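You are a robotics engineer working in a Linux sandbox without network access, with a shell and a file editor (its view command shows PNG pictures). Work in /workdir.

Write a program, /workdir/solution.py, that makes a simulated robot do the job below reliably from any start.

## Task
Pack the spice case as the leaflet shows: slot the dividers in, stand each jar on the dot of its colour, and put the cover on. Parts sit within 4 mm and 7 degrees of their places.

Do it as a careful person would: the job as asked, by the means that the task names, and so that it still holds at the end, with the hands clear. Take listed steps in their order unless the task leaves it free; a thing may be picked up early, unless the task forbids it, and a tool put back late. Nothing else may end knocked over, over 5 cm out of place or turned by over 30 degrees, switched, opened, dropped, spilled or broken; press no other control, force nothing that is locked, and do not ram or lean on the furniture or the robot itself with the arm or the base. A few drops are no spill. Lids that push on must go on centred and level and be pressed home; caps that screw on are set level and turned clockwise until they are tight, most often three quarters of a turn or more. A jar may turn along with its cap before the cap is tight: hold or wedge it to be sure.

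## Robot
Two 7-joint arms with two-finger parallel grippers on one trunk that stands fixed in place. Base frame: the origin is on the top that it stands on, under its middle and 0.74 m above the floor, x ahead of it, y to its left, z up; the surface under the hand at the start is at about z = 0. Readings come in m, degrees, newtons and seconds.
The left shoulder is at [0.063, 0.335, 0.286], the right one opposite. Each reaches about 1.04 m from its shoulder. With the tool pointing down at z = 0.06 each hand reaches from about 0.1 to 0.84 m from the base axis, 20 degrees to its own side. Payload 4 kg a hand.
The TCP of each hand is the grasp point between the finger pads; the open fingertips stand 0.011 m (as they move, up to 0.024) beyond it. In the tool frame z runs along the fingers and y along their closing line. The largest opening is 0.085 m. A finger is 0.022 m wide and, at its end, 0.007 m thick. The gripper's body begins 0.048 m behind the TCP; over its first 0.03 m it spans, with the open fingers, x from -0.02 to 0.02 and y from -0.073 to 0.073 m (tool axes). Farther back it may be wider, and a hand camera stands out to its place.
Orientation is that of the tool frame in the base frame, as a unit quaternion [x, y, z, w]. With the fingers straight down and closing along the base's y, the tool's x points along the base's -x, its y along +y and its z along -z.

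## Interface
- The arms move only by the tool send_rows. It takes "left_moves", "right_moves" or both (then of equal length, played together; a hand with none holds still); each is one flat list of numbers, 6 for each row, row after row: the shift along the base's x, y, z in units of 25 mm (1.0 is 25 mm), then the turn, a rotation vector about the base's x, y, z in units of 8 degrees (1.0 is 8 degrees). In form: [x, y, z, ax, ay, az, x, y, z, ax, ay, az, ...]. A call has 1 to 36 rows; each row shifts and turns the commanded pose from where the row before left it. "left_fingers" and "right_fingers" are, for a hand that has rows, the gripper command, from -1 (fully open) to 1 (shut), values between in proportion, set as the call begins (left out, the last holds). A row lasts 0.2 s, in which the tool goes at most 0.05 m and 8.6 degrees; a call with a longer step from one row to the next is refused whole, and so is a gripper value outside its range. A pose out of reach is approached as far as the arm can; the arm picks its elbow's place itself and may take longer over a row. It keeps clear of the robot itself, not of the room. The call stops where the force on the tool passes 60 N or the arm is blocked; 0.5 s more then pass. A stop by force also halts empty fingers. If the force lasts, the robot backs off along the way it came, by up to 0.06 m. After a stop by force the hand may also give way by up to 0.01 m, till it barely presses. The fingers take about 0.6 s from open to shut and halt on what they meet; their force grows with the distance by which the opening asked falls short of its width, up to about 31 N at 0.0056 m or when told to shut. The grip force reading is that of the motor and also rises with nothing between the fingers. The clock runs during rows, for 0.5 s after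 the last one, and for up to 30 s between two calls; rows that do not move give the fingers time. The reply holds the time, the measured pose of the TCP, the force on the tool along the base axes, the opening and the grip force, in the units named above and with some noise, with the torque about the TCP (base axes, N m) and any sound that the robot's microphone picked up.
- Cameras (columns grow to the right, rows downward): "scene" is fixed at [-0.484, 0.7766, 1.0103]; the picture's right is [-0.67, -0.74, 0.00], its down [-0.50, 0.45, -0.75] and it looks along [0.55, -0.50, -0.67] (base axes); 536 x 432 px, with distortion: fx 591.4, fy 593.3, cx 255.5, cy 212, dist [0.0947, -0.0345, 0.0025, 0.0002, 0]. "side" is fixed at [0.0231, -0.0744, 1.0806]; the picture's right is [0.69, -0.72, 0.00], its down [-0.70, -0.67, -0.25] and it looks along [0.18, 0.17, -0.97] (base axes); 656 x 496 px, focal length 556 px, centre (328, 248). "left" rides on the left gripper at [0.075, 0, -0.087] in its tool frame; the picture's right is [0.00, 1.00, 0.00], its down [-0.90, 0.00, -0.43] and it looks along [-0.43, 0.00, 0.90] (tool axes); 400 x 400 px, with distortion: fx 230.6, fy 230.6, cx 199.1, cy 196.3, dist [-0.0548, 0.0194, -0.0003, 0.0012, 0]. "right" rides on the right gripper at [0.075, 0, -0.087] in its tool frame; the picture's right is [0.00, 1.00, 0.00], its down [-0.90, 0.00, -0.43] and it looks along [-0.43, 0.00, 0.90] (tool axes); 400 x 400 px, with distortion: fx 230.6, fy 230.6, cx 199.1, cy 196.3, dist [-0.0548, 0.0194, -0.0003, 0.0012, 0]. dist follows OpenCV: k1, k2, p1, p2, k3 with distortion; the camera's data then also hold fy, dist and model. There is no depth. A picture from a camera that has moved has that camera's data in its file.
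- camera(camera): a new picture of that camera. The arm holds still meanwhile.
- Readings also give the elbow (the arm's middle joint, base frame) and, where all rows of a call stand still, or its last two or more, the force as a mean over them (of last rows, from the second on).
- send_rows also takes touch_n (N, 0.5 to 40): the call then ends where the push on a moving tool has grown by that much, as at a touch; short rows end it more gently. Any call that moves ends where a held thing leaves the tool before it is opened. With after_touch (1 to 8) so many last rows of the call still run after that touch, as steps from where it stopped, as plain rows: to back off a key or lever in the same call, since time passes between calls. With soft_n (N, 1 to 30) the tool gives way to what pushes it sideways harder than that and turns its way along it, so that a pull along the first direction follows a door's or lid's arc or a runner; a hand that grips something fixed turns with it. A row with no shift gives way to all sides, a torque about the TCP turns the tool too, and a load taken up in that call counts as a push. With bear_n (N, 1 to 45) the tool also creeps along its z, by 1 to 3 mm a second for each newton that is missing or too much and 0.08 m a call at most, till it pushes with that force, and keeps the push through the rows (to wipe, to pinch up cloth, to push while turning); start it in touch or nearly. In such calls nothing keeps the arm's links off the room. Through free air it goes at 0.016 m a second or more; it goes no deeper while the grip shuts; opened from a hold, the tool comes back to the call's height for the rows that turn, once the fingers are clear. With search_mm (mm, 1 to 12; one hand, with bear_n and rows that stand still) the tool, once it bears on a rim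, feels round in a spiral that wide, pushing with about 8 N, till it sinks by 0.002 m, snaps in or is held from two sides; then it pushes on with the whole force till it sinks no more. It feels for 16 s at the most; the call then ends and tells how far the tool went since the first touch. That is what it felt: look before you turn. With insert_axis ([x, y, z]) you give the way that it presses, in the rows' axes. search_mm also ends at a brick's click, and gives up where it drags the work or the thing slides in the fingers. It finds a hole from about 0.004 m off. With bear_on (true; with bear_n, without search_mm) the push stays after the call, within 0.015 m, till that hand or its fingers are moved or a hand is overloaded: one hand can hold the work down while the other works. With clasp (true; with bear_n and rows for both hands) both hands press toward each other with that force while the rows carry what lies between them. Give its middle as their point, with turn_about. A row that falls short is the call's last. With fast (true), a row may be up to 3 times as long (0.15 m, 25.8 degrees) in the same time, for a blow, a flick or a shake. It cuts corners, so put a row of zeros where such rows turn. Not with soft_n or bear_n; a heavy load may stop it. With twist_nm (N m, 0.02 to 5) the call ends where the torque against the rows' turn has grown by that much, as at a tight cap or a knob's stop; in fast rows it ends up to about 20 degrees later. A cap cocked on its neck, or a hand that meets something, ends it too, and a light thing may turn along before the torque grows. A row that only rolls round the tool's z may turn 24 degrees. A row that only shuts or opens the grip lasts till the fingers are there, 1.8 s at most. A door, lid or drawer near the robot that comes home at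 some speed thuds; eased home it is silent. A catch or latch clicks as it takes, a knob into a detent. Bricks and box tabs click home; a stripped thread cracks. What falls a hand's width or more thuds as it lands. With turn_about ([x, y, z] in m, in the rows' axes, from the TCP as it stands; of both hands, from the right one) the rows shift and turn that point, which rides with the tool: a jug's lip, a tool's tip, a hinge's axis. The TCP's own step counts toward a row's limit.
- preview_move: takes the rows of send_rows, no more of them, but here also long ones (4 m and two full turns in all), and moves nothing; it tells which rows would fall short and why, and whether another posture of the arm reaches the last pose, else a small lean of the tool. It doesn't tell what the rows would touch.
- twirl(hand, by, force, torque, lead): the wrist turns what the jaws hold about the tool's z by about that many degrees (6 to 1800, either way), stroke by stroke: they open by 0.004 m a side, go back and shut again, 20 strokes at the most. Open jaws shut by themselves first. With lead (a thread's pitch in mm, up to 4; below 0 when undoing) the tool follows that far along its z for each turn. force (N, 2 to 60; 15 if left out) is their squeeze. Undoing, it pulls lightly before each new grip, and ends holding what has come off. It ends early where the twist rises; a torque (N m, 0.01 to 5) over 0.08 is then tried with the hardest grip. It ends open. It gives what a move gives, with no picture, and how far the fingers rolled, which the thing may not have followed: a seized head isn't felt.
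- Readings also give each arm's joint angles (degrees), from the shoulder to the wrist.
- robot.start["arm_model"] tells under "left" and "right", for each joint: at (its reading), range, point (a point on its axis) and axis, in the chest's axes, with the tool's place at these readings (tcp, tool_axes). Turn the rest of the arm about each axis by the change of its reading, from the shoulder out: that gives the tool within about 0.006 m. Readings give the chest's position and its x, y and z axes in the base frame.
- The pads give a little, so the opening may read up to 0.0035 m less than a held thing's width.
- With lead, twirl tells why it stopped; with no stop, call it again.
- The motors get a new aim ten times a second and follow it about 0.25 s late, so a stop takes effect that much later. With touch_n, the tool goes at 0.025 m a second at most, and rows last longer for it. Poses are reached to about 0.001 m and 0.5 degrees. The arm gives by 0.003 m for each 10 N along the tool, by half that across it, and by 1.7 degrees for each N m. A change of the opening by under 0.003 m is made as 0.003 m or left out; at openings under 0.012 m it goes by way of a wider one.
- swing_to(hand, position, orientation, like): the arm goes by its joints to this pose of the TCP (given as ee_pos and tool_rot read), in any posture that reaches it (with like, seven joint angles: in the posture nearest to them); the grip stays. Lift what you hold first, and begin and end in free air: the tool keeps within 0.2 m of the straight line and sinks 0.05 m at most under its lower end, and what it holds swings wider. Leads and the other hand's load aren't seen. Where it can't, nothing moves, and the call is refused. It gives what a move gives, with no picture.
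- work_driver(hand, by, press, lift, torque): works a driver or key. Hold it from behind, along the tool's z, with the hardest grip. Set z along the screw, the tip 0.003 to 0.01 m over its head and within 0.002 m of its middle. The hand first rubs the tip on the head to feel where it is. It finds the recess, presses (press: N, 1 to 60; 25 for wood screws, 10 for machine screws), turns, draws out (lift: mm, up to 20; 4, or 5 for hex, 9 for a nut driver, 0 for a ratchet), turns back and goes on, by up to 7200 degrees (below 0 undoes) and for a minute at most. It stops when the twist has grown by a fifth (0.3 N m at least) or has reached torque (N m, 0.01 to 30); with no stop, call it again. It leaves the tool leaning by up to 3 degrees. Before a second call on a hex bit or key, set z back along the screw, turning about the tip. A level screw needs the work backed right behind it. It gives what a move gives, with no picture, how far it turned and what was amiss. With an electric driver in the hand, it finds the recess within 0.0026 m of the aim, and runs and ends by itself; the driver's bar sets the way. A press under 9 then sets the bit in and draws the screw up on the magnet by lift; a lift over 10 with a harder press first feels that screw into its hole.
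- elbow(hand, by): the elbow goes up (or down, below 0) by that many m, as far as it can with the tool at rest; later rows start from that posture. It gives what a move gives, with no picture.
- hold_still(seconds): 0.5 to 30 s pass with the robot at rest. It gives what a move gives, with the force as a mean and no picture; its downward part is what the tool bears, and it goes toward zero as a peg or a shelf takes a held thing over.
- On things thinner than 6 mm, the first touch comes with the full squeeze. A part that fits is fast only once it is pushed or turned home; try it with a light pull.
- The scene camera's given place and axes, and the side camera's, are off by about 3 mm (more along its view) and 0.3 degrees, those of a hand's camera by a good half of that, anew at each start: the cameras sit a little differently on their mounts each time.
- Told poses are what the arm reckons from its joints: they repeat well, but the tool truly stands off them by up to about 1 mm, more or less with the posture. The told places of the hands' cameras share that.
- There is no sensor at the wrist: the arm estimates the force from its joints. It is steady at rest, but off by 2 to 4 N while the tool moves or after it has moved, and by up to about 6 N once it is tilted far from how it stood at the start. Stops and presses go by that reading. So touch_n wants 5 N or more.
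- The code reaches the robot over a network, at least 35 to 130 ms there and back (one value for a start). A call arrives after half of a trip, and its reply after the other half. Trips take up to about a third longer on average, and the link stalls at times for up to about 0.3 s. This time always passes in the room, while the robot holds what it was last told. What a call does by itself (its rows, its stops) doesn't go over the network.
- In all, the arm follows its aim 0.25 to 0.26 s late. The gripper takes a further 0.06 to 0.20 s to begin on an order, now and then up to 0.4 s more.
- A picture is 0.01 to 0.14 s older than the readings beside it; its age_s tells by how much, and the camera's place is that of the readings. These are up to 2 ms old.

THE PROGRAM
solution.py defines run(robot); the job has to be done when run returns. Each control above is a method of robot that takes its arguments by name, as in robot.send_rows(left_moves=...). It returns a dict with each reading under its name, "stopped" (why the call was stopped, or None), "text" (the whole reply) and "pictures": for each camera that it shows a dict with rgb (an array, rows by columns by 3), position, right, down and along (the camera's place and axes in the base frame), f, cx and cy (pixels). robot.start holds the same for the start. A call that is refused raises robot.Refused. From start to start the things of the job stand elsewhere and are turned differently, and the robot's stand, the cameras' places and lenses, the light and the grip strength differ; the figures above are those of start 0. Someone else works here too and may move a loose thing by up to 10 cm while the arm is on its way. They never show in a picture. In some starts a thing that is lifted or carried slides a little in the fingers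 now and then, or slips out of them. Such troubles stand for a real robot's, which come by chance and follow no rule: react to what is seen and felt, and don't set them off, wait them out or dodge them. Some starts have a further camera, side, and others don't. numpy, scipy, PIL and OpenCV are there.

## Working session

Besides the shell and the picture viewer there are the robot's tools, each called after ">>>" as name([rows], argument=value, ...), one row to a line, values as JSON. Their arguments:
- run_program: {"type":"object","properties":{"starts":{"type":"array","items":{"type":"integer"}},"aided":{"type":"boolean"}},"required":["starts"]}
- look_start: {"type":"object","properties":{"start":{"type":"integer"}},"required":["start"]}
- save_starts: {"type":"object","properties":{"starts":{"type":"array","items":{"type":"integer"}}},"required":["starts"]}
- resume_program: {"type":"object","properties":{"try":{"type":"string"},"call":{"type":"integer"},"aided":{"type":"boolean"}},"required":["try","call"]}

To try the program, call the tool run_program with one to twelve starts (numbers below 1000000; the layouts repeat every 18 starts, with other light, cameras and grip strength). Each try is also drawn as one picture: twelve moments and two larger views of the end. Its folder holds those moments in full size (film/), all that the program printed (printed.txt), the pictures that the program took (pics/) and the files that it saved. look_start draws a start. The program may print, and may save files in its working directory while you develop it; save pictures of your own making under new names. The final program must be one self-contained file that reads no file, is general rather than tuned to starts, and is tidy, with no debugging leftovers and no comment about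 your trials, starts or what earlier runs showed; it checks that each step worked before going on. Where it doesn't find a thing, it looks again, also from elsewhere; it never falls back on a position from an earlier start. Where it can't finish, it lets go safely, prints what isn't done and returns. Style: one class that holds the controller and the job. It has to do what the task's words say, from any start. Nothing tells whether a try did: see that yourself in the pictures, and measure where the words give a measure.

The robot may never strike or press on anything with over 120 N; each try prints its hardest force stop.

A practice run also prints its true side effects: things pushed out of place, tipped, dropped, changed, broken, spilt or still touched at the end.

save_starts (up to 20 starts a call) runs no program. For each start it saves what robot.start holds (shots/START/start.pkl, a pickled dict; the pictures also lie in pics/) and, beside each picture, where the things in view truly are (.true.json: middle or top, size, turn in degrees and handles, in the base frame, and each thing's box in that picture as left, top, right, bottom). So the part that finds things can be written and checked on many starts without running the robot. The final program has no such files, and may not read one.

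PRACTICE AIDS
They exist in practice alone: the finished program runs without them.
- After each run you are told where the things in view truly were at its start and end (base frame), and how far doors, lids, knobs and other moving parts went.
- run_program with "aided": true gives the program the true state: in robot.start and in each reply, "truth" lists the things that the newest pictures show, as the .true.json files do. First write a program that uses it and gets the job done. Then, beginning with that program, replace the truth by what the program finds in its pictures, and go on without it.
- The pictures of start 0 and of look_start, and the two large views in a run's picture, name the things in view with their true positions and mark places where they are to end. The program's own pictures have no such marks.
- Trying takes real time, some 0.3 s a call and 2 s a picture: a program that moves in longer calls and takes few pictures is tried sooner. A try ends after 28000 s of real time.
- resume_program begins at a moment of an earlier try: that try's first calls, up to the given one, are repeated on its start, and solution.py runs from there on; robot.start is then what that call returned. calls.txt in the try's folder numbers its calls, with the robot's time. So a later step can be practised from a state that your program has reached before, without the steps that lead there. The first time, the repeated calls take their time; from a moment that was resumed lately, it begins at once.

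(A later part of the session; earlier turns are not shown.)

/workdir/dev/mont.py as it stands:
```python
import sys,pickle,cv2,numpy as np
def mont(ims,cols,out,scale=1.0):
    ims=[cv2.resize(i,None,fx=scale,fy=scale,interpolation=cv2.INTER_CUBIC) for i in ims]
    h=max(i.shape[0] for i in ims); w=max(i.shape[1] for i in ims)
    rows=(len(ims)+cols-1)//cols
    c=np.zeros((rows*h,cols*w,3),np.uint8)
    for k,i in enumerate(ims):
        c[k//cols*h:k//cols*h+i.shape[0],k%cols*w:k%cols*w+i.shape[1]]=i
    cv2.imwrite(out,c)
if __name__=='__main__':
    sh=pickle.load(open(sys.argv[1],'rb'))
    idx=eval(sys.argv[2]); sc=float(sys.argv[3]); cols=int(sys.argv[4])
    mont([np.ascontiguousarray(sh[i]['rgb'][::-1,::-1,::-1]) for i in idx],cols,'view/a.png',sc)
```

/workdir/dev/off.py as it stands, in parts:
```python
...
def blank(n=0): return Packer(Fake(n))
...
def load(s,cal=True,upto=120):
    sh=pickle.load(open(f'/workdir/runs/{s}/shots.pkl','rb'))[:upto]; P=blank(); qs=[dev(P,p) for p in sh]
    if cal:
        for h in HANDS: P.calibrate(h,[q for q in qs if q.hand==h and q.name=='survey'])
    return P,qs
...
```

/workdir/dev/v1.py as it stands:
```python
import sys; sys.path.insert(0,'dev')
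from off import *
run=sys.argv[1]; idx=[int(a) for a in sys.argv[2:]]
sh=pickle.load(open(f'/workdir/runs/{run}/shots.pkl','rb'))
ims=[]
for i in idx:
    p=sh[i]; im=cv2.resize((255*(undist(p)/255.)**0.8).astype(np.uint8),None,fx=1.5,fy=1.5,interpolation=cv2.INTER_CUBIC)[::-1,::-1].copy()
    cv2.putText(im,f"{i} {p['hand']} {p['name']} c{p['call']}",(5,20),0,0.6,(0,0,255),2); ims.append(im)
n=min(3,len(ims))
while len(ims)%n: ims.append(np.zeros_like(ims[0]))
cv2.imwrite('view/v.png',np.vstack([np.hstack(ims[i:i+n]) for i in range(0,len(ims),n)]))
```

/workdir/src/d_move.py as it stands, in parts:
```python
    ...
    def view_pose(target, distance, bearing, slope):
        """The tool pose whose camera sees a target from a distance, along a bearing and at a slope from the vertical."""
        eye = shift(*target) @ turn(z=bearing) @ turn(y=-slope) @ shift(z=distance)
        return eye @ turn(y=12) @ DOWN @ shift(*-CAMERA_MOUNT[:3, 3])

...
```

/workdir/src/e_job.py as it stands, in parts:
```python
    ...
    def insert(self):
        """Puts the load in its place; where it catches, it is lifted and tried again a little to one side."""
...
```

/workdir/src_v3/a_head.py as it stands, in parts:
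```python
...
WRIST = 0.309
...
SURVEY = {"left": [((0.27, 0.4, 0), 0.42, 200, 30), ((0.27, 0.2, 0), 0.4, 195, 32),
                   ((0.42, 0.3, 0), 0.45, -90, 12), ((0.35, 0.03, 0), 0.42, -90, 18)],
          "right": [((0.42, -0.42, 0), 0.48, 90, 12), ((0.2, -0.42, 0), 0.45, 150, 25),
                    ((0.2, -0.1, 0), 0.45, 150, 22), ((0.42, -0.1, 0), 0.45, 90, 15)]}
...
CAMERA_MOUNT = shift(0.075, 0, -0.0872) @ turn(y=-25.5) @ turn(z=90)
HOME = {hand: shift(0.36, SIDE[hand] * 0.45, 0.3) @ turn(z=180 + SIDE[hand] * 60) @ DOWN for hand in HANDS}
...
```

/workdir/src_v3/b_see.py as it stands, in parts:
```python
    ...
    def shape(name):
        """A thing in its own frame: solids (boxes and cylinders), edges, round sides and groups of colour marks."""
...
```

View /workdir/view/v.png

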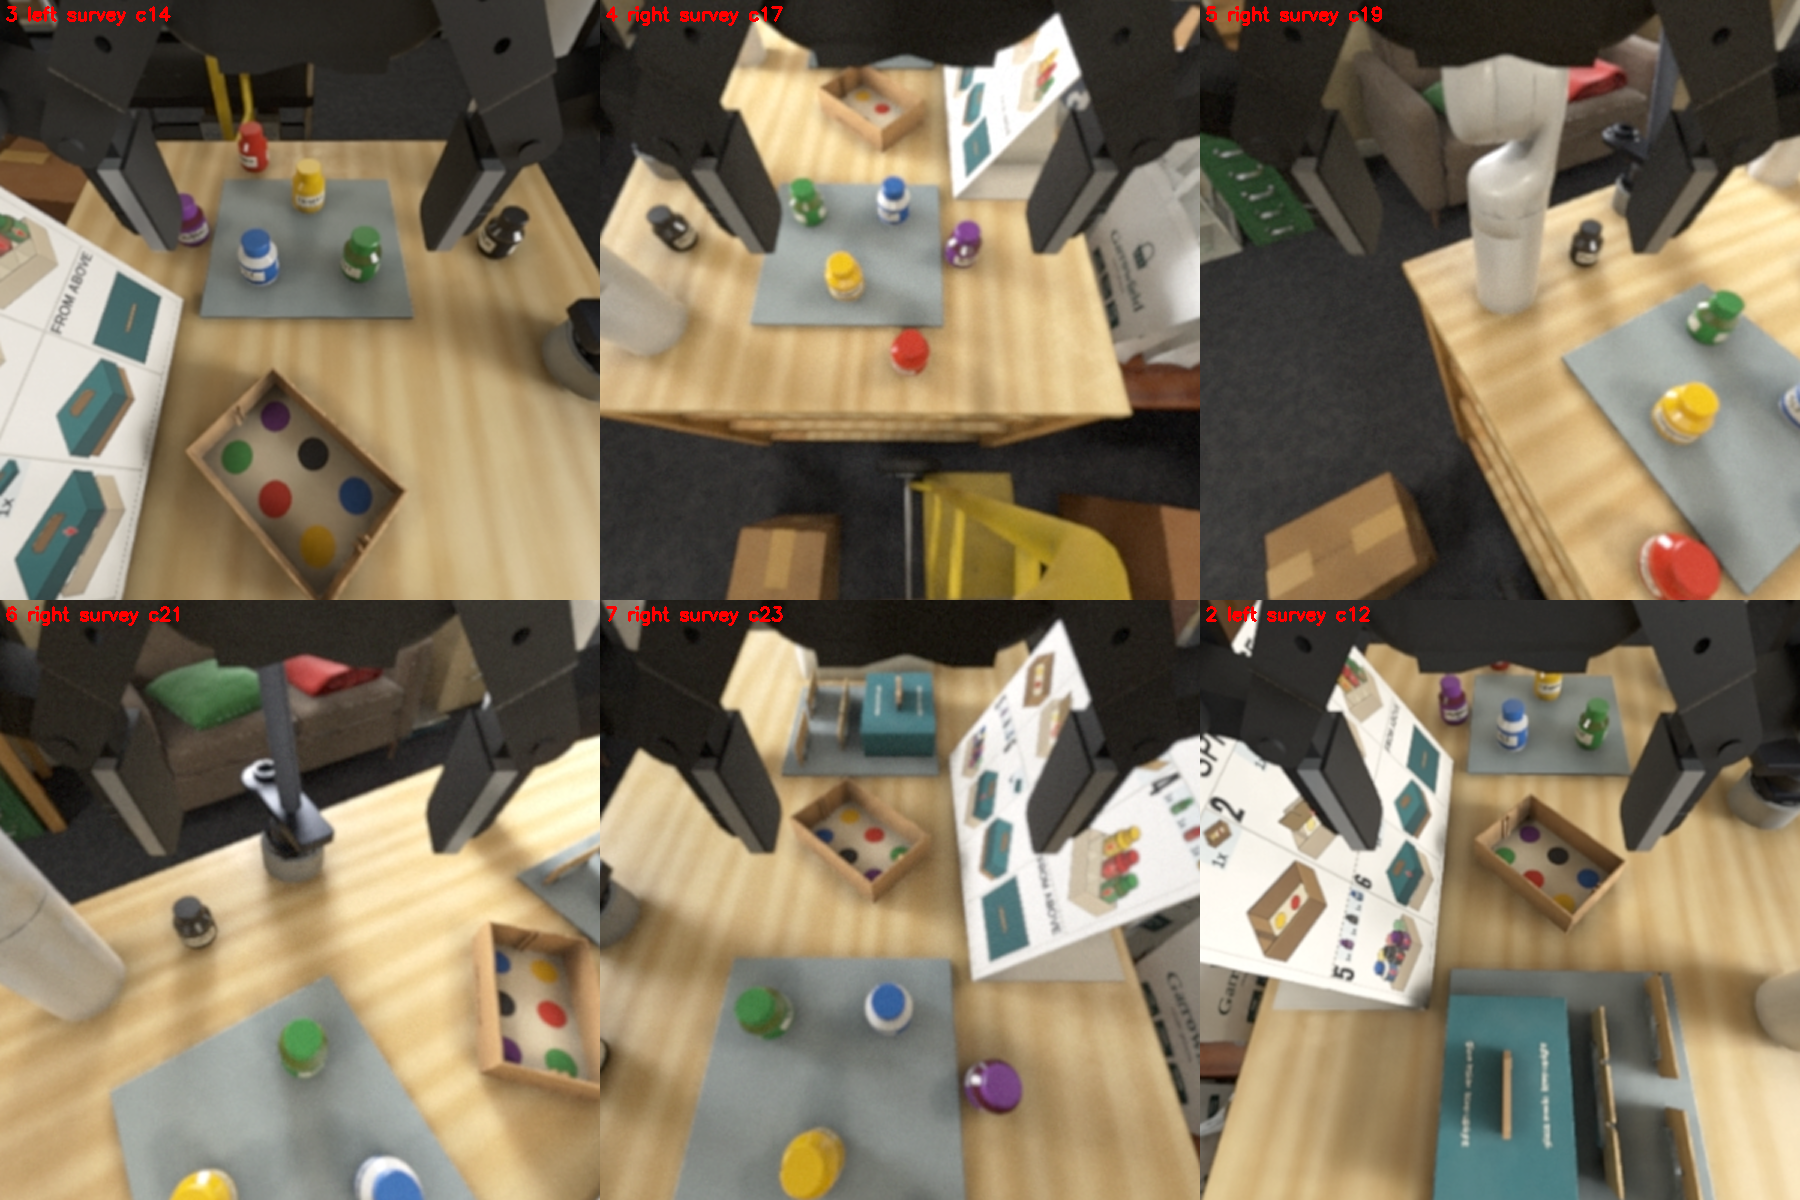

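```bash
cd /workdir; python - <<'E'
import sys; sys.path.insert(0,'dev')
from off import *
import json
im=cv2.imread('runs/018_start113/film/11_868s.png'); print(im.shape)
im0=cv2.imread('runs/018_start113/film/00_0s.png'); im1=cv2.imread('runs/018_start113/film/03_123s.png')
c=lambda i: cv2.resize(i[0:180,260:440],None,fx=3.5,fy=3.5,interpolation=cv2.INTER_CUBIC)
cv2.imwrite('view/v.png',np.hstack([c(im0),c(im1),c(im)]))
print(glob.glob('runs/018_start113/pics/000*'))
for f in glob.glob('runs/018_start113/pics/000*scene.json'): print(open(f).read())
E
```

```text
(400, 640, 3)
['runs/018_start113/pics/000_scene.png', 'runs/018_start113/pics/000_left.json', 'runs/018_start113/pics/000_left.png', 'runs/018_start113/pics/000_scene.json', 'runs/018_start113/pics/000_right.png', 'runs/018_start113/pics/000_side.json', 'runs/018_start113/pics/000_right.json', 'runs/018_start113/pics/000_side.png']
{"position": [-0.7451, 1.015, 1.3662], "right": [-0.721, -0.6929, 0.0], "down": [-0.4738, 0.493, -0.7297], "along": [0.5057, -0.5261, -0.6837], "f": 591.4, "cx": 255.5, "cy": 212.0, "fy": 593.3, "dist": [0.0947, -0.0345, 0.0025, 0.0002, 0], "model": "radial", "age_s": 0.018}
```

View /workdir/view/v.png

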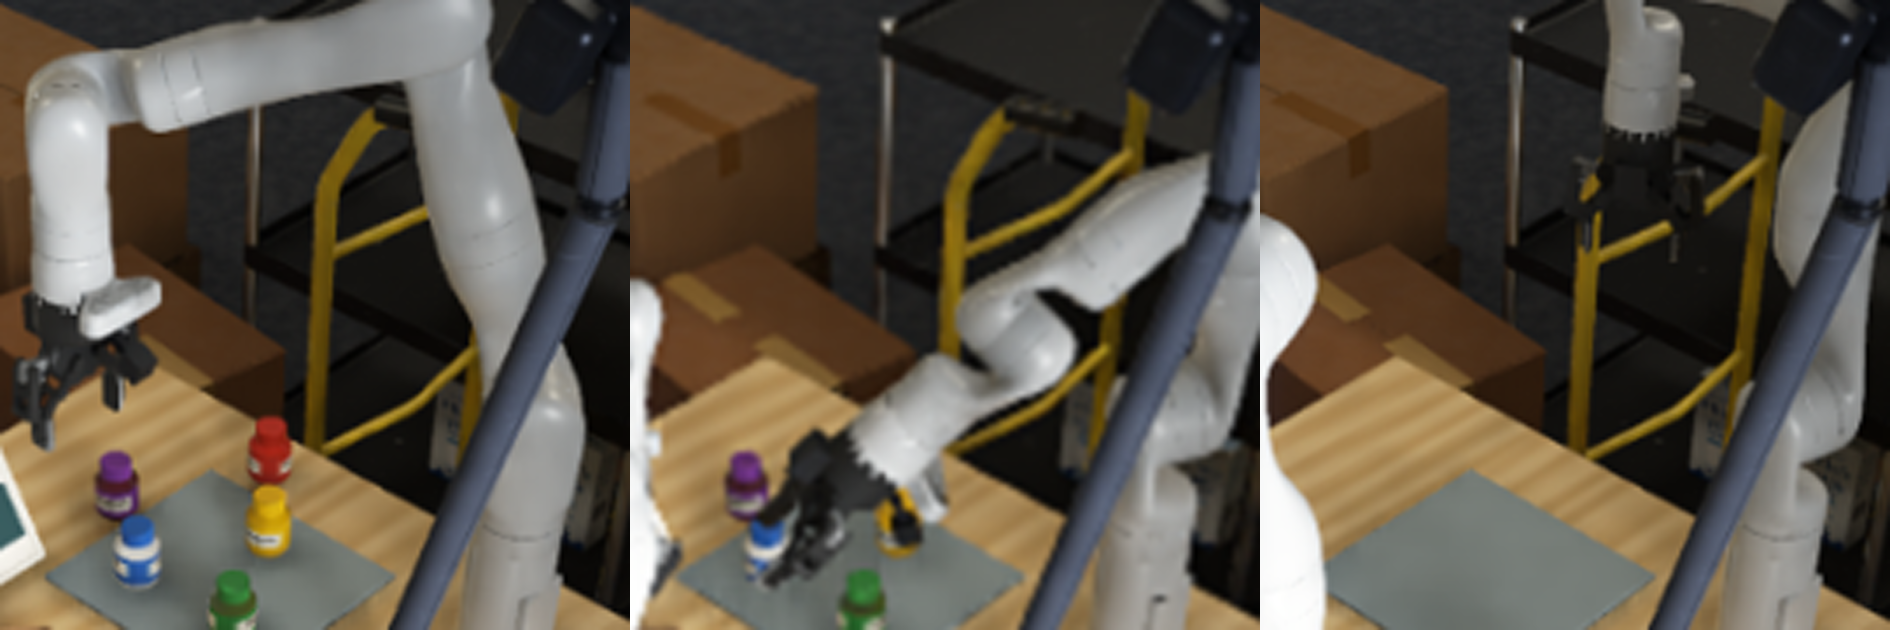

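```bash
cd /workdir; python - <<'E'
import sys; sys.path.insert(0,'dev')
from off import *
a=cv2.imread('runs/018_start113/pics/000_scene.png'); b=cv2.imread('runs/018_start113/pics/000_side.png'); print(a.shape,b.shape)
print(open('runs/018_start113/pics/000_side.json').read())
sh=pickle.load(open('runs/018_start113/shots.pkl','rb'))
print([(i,p['hand'],np.round(p['position'],2).tolist(),np.round(p['along'],2).tolist()) for i,p in enumerate(sh) if p['position'][1]<-0.4][:30])
A=cv2.resize(a,None,fx=2,fy=2,interpolation=cv2.INTER_CUBIC); B=cv2.resize(b,None,fx=1.5,fy=1.5,interpolation=cv2.INTER_CUBIC)
o=np.zeros((max(A.shape[0],B.shape[0]),A.shape[1]+B.shape[1],3),np.uint8); o[:A.shape[0],:A.shape[1]]=A; o[:B.shape[0],A.shape[1]:]=B
cv2.imwrite('view/v.png',o)
E
```

```text
(432, 536, 3) (496, 656, 3)
{"position": [-0.0395, 0.1982, 1.1827], "right": [-0.2501, -0.9682, 0.0], "down": [-0.9379, 0.2422, -0.2483], "along": [0.2404, -0.0621, -0.9687], "f": 650.0, "cx": 328.0, "cy": 248.0, "age_s": 0.029}
[(4, 'right', [0.42, -0.52, 0.47], [-0.0, 0.43, -0.9]), (5, 'right', [0.36, -0.51, 0.41], [-0.54, 0.31, -0.78]), (61, 'right', [0.41, -0.45, 0.3], [0.08, 0.3, -0.95]), (62, 'right', [0.41, -0.45, 0.24], [0.09, 0.3, -0.95]), (67, 'right', [0.42, -0.52, 0.47], [-0.0, 0.43, -0.9]), (68, 'right', [0.36, -0.51, 0.41], [-0.54, 0.31, -0.78]), (71, 'right', [0.42, -0.54, 0.33], [0.01, 0.63, -0.77]), (72, 'right', [0.58, -0.44, 0.31], [-0.72, 0.18, -0.67]), (73, 'right', [0.27, -0.43, 0.32], [0.66, 0.18, -0.73]), (74, 'right', [0.45, -0.46, 0.25], [-0.11, 0.44, -0.89]), (75, 'right', [0.45, -0.45, 0.19], [-0.11, 0.43, -0.89]), (100, 'right', [0.45, -0.44, 0.2], [-0.1, 0.37, -0.92]), (105, 'right', [0.42, -0.52, 0.47], [-0.01, 0.43, -0.9]), (106, 'right', [0.36, -0.51, 0.41], [-0.53, 0.32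, -0.78]), (109, 'right', [0.35, -0.51, 0.33], [0.35, 0.55, -0.76]), (110, 'right', [0.51, -0.52, 0.31], [-0.38, 0.61, -0.69]), (112, 'right', [0.47, -0.45, 0.25], [-0.21, 0.39, -0.9]), (113, 'right', [0.47, -0.45, 0.19], [-0.22, 0.39, -0.9])]
```

View /workdir/view/v.png

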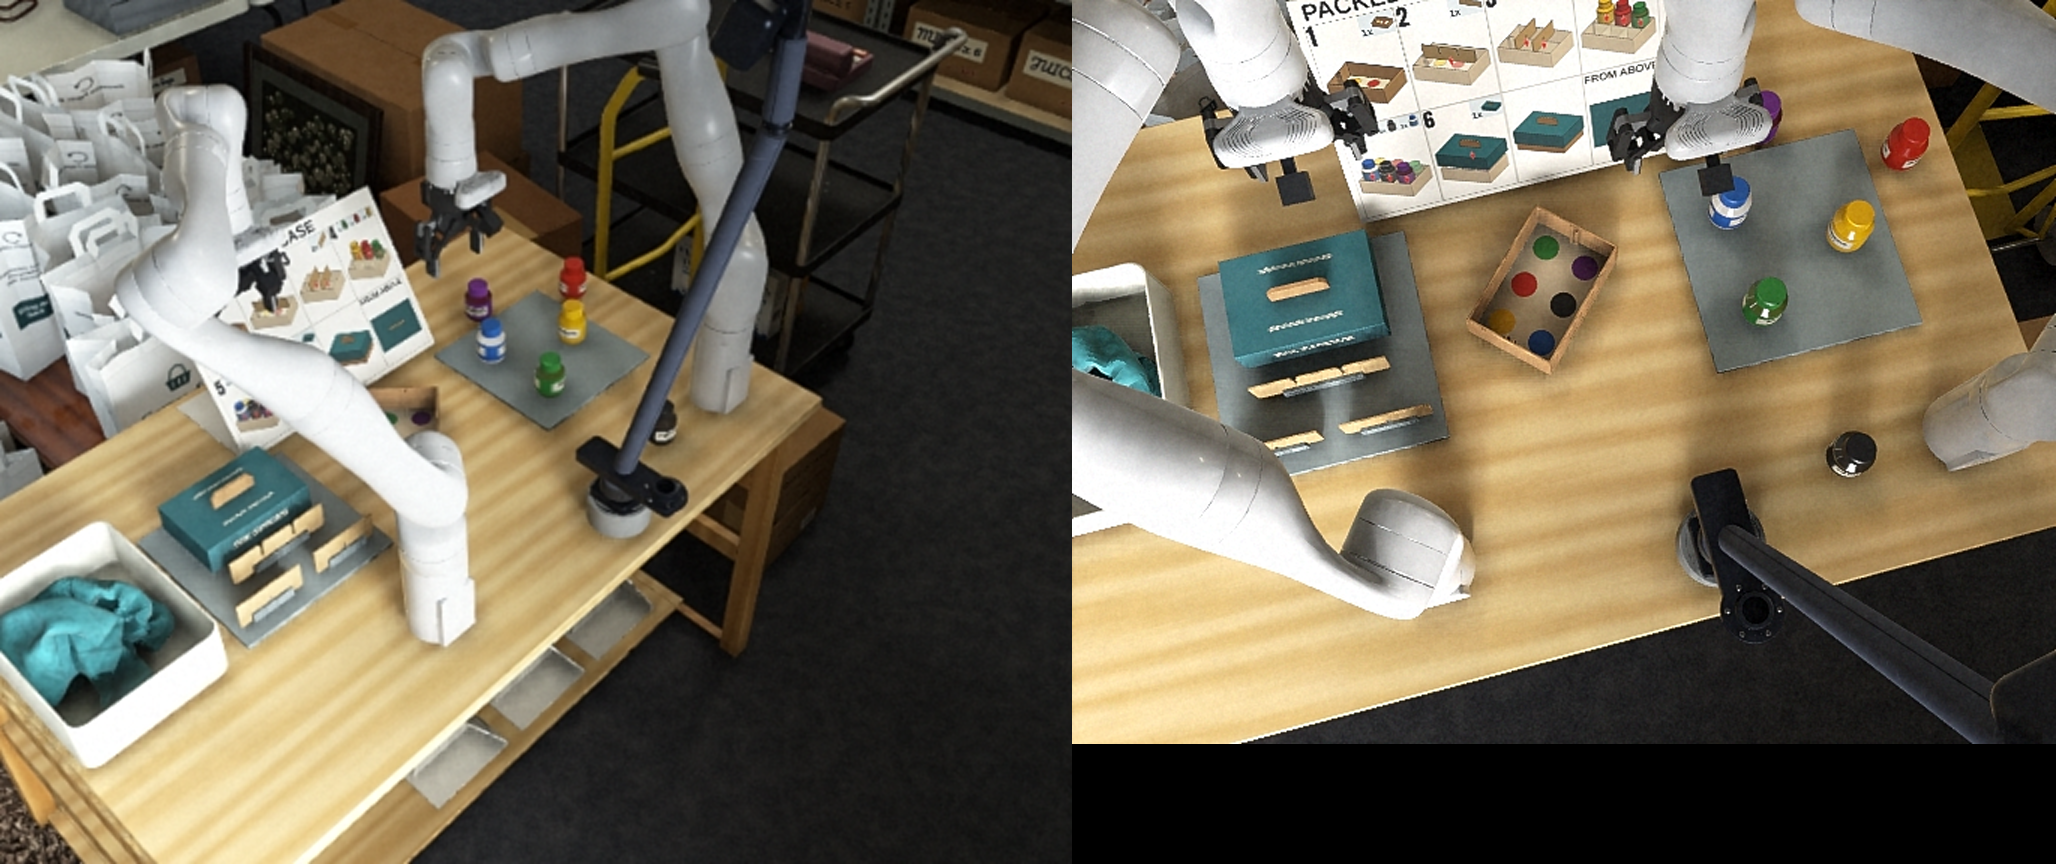

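```bash
cd /workdir; python - <<'E'
import sys; sys.path.insert(0,'dev')
from off import *
import json
sh=pickle.load(open('runs/018_start113/shots.pkl','rb'))
def ray(c,u,v):
    K=np.array([[c['f'],0,c['cx']],[0,c['f'],c['cy']],[0,0,1]])
    x,y=cv2.undistortPoints(np.array([[[u,v]]],float),K,np.array(c.get('dist',[0.]*5),float))[0,0]
    return np.array(c['position']),x*np.array(c['right'])+y*np.array(c['down'])+np.array(c['along'])
sc=json.load(open('runs/018_start113/pics/000_scene.json')); sd=json.load(open('runs/018_start113/pics/000_side.json'))
h=dict(sh[4]); h['dist']=[0.]*5
def hp(u,v): return ray(h,400-(u-600)/1.5,400-v/1.5)
o,a=hp(920,484); _,b=hp(1085,545); n=np.cross(a,b)
for name,(u,v) in dict(low=(604,276),up=(609,150),bend=(609,110),handle=(637,68)).items():
    p,d=ray(sc,u/2,v/2); print(name,p+d*((o-p)@n)/(d@n))
o,a=ray(sd,(1948-1072)/1.5,145/1.5); _,b=ray(sd,(1985-1072)/1.5,92/1.5); n=np.cross(a,b)
for name,(u,v) in dict(low=(604,276),up=(609,150),bend=(609,110),handle=(637,68)).items():
    p,d=ray(sc,u/2,v/2); print(name,p+d*((o-p)@n)/(d@n))
print(HOME['right']@CAMERA_MOUNT)
P=blank()
for v in SURVEY['right']: T=P.view_pose(*v); print(T[:3,3],(T@CAMERA_MOUNT)[:3,3],T[:3,3]-WRIST*T[:3,2])
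for v in SURVEY['left']: T=P.view_pose(*v); print(T[:3,3],(T@CAMERA_MOUNT)[:3,3],T[:3,3]-WRIST*T[:3,2])
E
python dev/v1.py 018_start113 4 71 72 73 109 110
```

```text
low [ 0.5  -0.55 -0.08]
up [ 0.5  -0.55  0.21]
bend [ 0.51 -0.55  0.29]
handle [ 0.43 -0.52  0.41]
low [ 0.88 -1.04 -0.53]
up [ 1.26 -1.5  -0.49]
bend [ 1.14 -1.34 -0.26]
handle [-2.65  3.5   2.92]
[[-0.87 -0.45 -0.22  0.4 ]
 [-0.5   0.78  0.37 -0.51]
 [-0.    0.43 -0.9   0.39]
 [ 0.    0.    0.    1.  ]]
[ 0.42 -0.44  0.38] [ 0.42 -0.52  0.47] [ 0.42 -0.44  0.69]
[ 0.28 -0.47  0.34] [ 0.36 -0.52  0.41] [ 0.34 -0.5   0.64]
[ 0.27 -0.14  0.34] [ 0.35 -0.18  0.42] [ 0.32 -0.17  0.65]
[ 0.42 -0.14  0.35] [ 0.42 -0.22  0.43] [ 0.42 -0.15  0.66]
[0.37 0.44 0.3 ] [0.47 0.47 0.36] [0.46 0.47 0.6 ]
[0.38 0.23 0.28] [0.47 0.25 0.34] [0.48 0.26 0.57]
[0.42 0.32 0.35] [0.42 0.39 0.44] [0.42 0.32 0.66]
[0.35 0.08 0.32] [0.35 0.16 0.4 ] [0.35 0.11 0.63]
```

View /workdir/view/v.png

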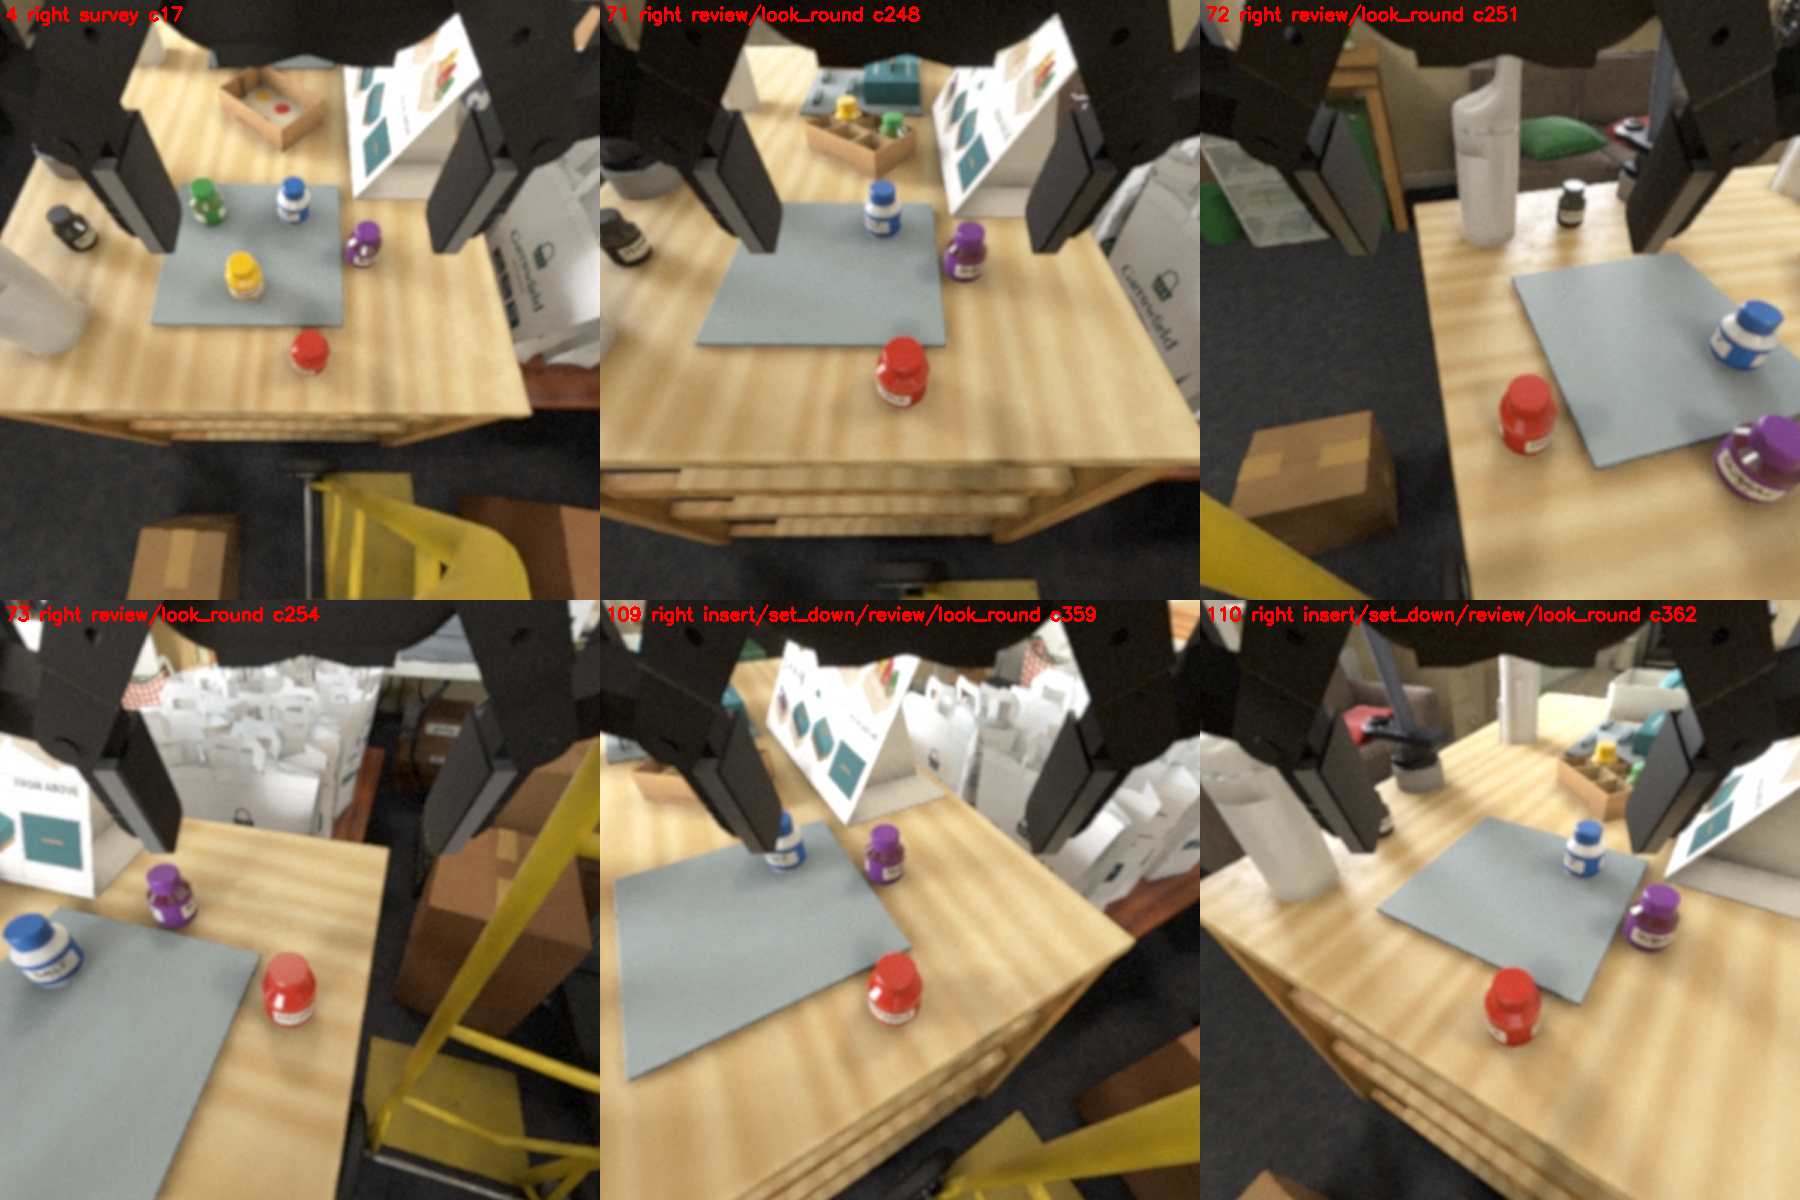

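```bash
cd /workdir; grep -E "paprika" runs/018_start113/log.txt | awk '$1<256' | cut -c1-150 | head -40; awk '$1>=60 && $1<=150' runs/018_start113/log.txt | grep -E "PLAN|fit |misfit|lower|watch" | cut -c1-190
```

```text
 24   51     refine paprika [0, 1, 2] q 0.51 c 0.89 n 218 (0.430 -0.380 0.032 t0 y67) err [-0.1 -1.  -2.5] tilt 0 yaw +0.0
 24   51     refine paprika [0, 1, 2] q 0.37 c 0.53 n 160 (0.431 -0.379 0.028 t101 y-83) err [ 0.7 -0.2 -7.2] tilt 0 yaw +0.0
 24   51     refine paprika [0, 1, 2] q 0.33 c 0.70 n 184 (0.432 -0.363 0.022 t109 y-112) err [  1.9  16.3 -13.3] tilt 0 yaw +0.0
 24   51     refine paprika [0, 1, 2] q 0.29 c 0.66 n 190 (0.443 -0.369 0.031 t67 y-147) err [12.5  9.8 -3.8] tilt 0 yaw +0.0
 24   51     refine paprika [0, 1, 2] q 0.34 c 0.69 n 159 (0.431 -0.387 0.031 t91 y92) err [ 1.4 -8.1 -3.7] tilt 0 yaw +0.0
 24   51     refine paprika [0, 1, 2] q 0.33 c 0.64 n 138 (0.444 -0.396 0.032 t86 y144) err [ 13.7 -16.7  -2.6] tilt 0 yaw +0.0
 24   51     refine paprika [0, 1, 2] q 0.32 c 0.50 n 199 (0.416 -0.376 0.021 t86 y-66) err [-14.3   3.2 -13.6] tilt 0 yaw +0.0
 24   51     refine paprika [0, 1, 2] q 0.34 c 0.72 n 153 (0.432 -0.389 0.035 t89 y104) err [ 2.  -9.6 -0.2] tilt 0 yaw +0.0
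 24   51     refine paprika [0, 1, 2] q 0.29 c 0.64 n 164 (0.422 -0.369 0.027 t96 y-21) err [-7.7  9.7 -8.4] tilt 0 yaw +0.0
 24   51     refine paprika [0, 1, 2] q 0.33 c 0.60 n 163 (0.456 -0.367 0.025 t81 y179) err [ 25.7  12.3 -10. ] tilt 0 yaw +0.0
 24   51     refine paprika [0, 1, 2] q 0.33 c 0.65 n 179 (0.428 -0.386 0.035 t102 y71) err [-2.5 -7.1 -0.4] tilt 0 yaw +0.0
 24   51     refine paprika [0, 1, 2] q 0.30 c 0.60 n 165 (0.418 -0.368 0.029 t93 y8) err [-12.3  10.9  -6.2] tilt 0 yaw +0.0
 24   51     refine paprika [0, 1, 2] q 0.29 c 0.61 n 183 (0.417 -0.382 0.029 t94 y45) err [-12.6  -3.3  -5.9] tilt 0 yaw +0.0
 24   51     refine paprika [0, 1, 2] q 0.27 c 0.61 n 153 (0.408 -0.415 0.025 t89 y58) err [-22.  -36.1 -10.2] tilt 0 yaw +0.0
 24   51     refine paprika [0, 1, 2] q 0.36 c 0.56 n 151 (0.439 -0.373 0.032 t94 y21) err [ 9.   6.3 -3.3] tilt 0 yaw +0.0
 24   51     refine paprika [0, 1, 2] q 0.36 c 0.54 n 168 (0.432 -0.392 0.036 t75 y-88) err [  2.5 -13.    0.8] tilt 0 yaw +0.0
 24   51     refine paprika [0, 1, 2] q 0.60 c 0.91 n 125 (0.425 -0.395 0.082 t157 y75) err [ -4.5 -16.4  47.2] tilt 0 yaw +0.0
 24   51     refine paprika [0, 1, 2] q 0.50 c 0.90 n 198 (0.428 -0.387 0.056 t6 y-173) err [-1.6 -8.1 21.3] tilt 0 yaw +0.0
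 24   51     refine paprika [0, 1, 2] q 0.53 c 0.90 n 219 (0.430 -0.379 0.034 t1 y-82) err [ 0.3  0.4 -1.1] tilt 0 yaw +0.0
 24   51   find paprika (0.425 -0.395 0.082 t157 y75) err [ -4.5 -16.4  47.2] tilt 0 yaw +0.0
 24   51 dots True {'mint': (np.float64(-1.0), np.float64(-0.5)), 'paprika': (np.float64(0.0), np.float64(-0.5)), 'turmeric': (np.float64(1.0), np.flo
218  360 NO PLAN paprika 24
220  365 PLAN paprika right cost 0.99 lean 8/8 roll -96/-96 w 0.050 goal False 8.7s
222  369     refine paprika [61] q 0.54 c 0.83 n 78 (0.423 -0.388 0.077 t163 y52) err [-7.4 -9.4 41.7] tilt 0 yaw +0.0
222  369     refine paprika [61, 0, 1] q 0.44 c 0.93 n 191 (0.426 -0.392 0.074 t158 y74) err [ -3.7 -13.1  39. ] tilt 0 yaw +0.0
224  372     refine paprika [62] q 0.47 c 0.79 n 98 (0.431 -0.389 0.069 t154 y87) err [  1.3 -10.4  34.3] tilt 0 yaw +0.0
226  374 REVIEW paprika [ 0.43 -0.39  0.08]
254  412     refine paprika [71, 72, 73] q 0.37 c 0.26 n 327 (0.375 0.138 0.028 t18 y-174) err [-54.8 516.7  -6.7] tilt 0 yaw +0.0
254  412     refine paprika [71, 72, 73] q 0.53 c 0.86 n 554 (0.430 -0.379 0.034 t1 y-43) err [-0.3  0.1 -1.3] tilt 0 yaw +0.0
254  412     refine paprika [71, 72, 73] q 0.33 c 0.65 n 427 (0.433 -0.366 0.015 t97 y-95) err [  2.5  12.6 -19.5] tilt 0 yaw +0.0
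254  412     refine paprika [71, 72, 73] q 0.32 c 0.74 n 440 (0.431 -0.375 0.026 t115 y100) err [ 1.   3.6 -9.2] tilt 0 yaw +0.0
254  412     refine paprika [71, 72, 73] q 0.29 c 0.64 n 426 (0.432 -0.368 0.019 t102 y-113) err [  2.2  11.5 -16.1] tilt 0 yaw +0.0
254  412     refine paprika [71, 72, 73] q 0.36 c 0.73 n 443 (0.430 -0.379 0.043 t115 y112) err [0.4 0.3 8.3] tilt 0 yaw +0.0
254  412     refine paprika [71, 72, 73] q 0.28 c 0.65 n 401 (0.444 -0.397 0.036 t93 y143) err [ 14.4 -18.4   0.7] tilt 0 yaw +0.0
254  412     refine paprika [71, 72, 73] q 0.27 c 0.72 n 486 (0.442 -0.374 0.033 t59 y-155) err [12.5  5.3 -1.7] tilt 0 yaw +0.0
254  412     refine paprika [71, 72, 73] q 0.26 c 0.65 n 429 (0.432 -0.377 0.023 t107 y53) err [  1.8   1.9 -12.1] tilt 0 yaw +0.0
254  412     refine paprika [71, 72, 73] q 0.29 c 0.55 n 477 (0.418 -0.374 0.017 t83 y-78) err [-11.9   5.4 -17.8] tilt 0 yaw +0.0
254  412     refine paprika [71, 72, 73] q 0.29 c 0.67 n 419 (0.420 -0.375 0.025 t98 y-24) err [ -9.6   4.3 -10.1] tilt 0 yaw +0.0
254  412     refine paprika [71, 72, 73] q 0.33 c 0.58 n 389 (0.439 -0.377 0.035 t100 y5) err [ 9.2  1.6 -0.3] tilt 0 yaw +0.0
254  412     refine paprika [71, 72, 73] q 0.27 c 0.57 n 440 (0.429 -0.367 0.026 t101 y40) err [-1.4 12.  -8.7] tilt 0 yaw +0.0
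 60  134   misfit long divider side 0.0 high 0.8 turn 0.4
 61  134 PLAN first cross divider left cost 1.88 lean 6/6 roll 42/74 w 0.003 goal [0.38 0.1  0.  ] 0.3s
 77  160   watch True slope 55 off -31 [3.6, 28.0, -18.3, 110.0, -47.1, 50.4, -61.5]
 79  160     fit first cross divider [20, 21] q 0.66 n 130 d [-0.6 -0.   0.1 -0.4 -0.4 -0. ] (0.376 0.105 0.080 t1 y-133) err [-1.1 -1.5  0.2] tilt 0 yaw +0.5
 79  160     fit case [20, 21] q 0.65 n 786 d [-0.8  0.2 -0.5  0.  -0.  -0. ] (0.356 0.124 0.024 t0 y137) err [-0.3 -1.  -0.5] tilt 0 yaw -0.4
 85  166     fit first cross divider [22, 23] q 0.66 n 112 d [-0.7  0.1 -0.3 -0.2  0.4 -0.1] (0.376 0.105 0.061 t1 y-133) err [-1.8 -1.3 -0.2] tilt 1 yaw +0.6
 85  166     fit case [22, 23] q 0.64 n 703 d [ 0.1 -1.  -0.7 -0.  -0.   0.2] (0.356 0.125 0.024 t0 y137) err [-0.7 -0.3 -0.7] tilt 0 yaw -0.2
 85  166   misfit first cross divider side 0.6 high 35.6 turn 0.9
 88  169     fit first cross divider [24, 25] q 0.62 n 35 d [-1.  -0.   0.4  0.   0.2  0. ] (0.377 0.105 0.026 t0 y-133) err [-2.2 -2.1 -0.5] tilt 1 yaw +0.6
 88  169     fit case [24, 25] q 0.62 n 595 d [ 0.2 -1.5  0.   0.  -0.   0.3] (0.357 0.126 0.025 t0 y137) err [-0.9  0.   0. ] tilt 0 yaw +0.1
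 88  169     fit first cross divider [24, 25] q 0.60 n 37 d [-1.9  0.   0.6  0.   0.   0. ] (0.376 0.104 0.025 t0 y-133) err [-2.8 -2.7 -0.5] tilt 1 yaw +0.6
 88  169     fit case [24, 25] q 0.62 n 596 d [ 0.2 -1.5 -0.   0.  -0.   0.3] (0.357 0.126 0.025 t0 y137) err [-0.9 -0.  -0. ] tilt 0 yaw +0.1
 88  169   misfit first cross divider side 0.9 high -0.3 turn 0.6
 88  169   lower 0 7 OK
 93  174     fit first cross divider [26, 27] q 0.64 n 87 d [ 0.2 -0.6 -0.9 -0.2 -0.3 -0.2] (0.376 0.105 0.025 t0 y-134) err [-2.8 -2.9 -1.3] tilt 0 yaw +0.4
 93  174     fit case [26, 27] q 0.61 n 931 d [-0.4  0.4 -0.3 -0.   0.  -0.1] (0.357 0.125 0.025 t0 y137) err [-0.8 -0.5 -0.3] tilt 0 yaw +0.1
 94  178   misfit first cross divider side 1.1 high -0.5 turn 0.7
 95  178 PLAN second cross divider left cost 2.99 lean 24/24 roll -133/-122 w 0.003 goal [0.34 0.14 0.  ] 0.5s
111  203   watch True slope 55 off -17 [9.0, 35.3, -19.4, 96.4, -37.6, 59.9, -63.1]
113  203     fit second cross divider [30, 31] q 0.72 n 168 d [-0.7  0.2 -0.5 -0.6  0.5 -0.2] (0.337 0.146 0.081 t1 y-133) err [-0.4  0.7 -0.9] tilt 0 yaw +0.2
113  203     fit case [30, 31] q 0.62 n 1061 d [ 0.7 -0.7 -0.1 -0.   0.  -0. ] (0.357 0.126 0.025 t0 y137) err [-0.8  0.5 -0.1] tilt 0 yaw +0.1
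119  208     fit second cross divider [32, 33] q 0.75 n 151 d [ 0.6  0.  -0.  -0.2 -0.9 -0.1] (0.335 0.146 0.061 t1 y-133) err [-1.5  0.1 -1.3] tilt 1 yaw +0.3
119  208     fit case [32, 33] q 0.60 n 1076 d [ 0.   0.  -0.7  0.   0.   0.1] (0.357 0.127 0.024 t0 y137) err [-0.9  0.5 -0.7] tilt 0 yaw +0.2
119  208   misfit second cross divider side 0.7 high 35.3 turn 0.7
122  212     fit second cross divider [34, 35] q 0.77 n 124 d [-0.5  0.  -1.5 -0.1  1.1 -0.1] (0.337 0.146 0.027 t1 y-133) err [-0.8  0.1 -0.2] tilt 1 yaw +0.3
122  212     fit case [34, 35] q 0.58 n 1106 d [-0.5 -0.2 -0.5  0.  -0.  -0.1] (0.358 0.126 0.024 t0 y137) err [-0.4  0.3 -0.5] tilt 0 yaw +0.1
122  212   misfit second cross divider side 0.3 high 0.7 turn 1.4
122  212   lower 0 7 OK
127  217     fit second cross divider [36, 37] q 0.65 n 137 d [-0.4 -0.2  0.9 -0.5 -0.1 -0.1] (0.337 0.147 0.028 t1 y-133) err [-0.7  1.6  1.7] tilt 0 yaw +0.2
127  217     fit case [36, 37] q 0.59 n 1177 d [ 0.4  0.3 -0.2 -0.  -0.  -0. ] (0.357 0.126 0.025 t0 y137) err [-0.9  0.4 -0.2] tilt 0 yaw +0.1
128  221   misfit second cross divider side 0.7 high 1.0 turn 1.5
130  234 PLAN mint right cost 0.59 lean 0/0 roll -44/-49 w 0.036 goal [0.42 0.11 0.  ] 10.0s
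146  258   watch True slope 55 off -3 [-39.4, 20.7, -20.7, 114.7, -35.8, 66.9, -50.1]
148  258     fit mint [40, 41] q 0.63 n 254 d [ 1.1  0.1 -1.7  0.1  0.5  0. ] (0.420 0.108 0.095 t1 y158) err [ 0.9 -0.2  0.5] tilt 0 yaw +0.0
148  258     fit case [40, 41] q 0.54 n 712 d [-1.   0.3 -0.4  0.  -0.   0.1] (0.358 0.125 0.025 t0 y137) err [-0.4 -0.5 -0.4] tilt 0 yaw +0.1
```

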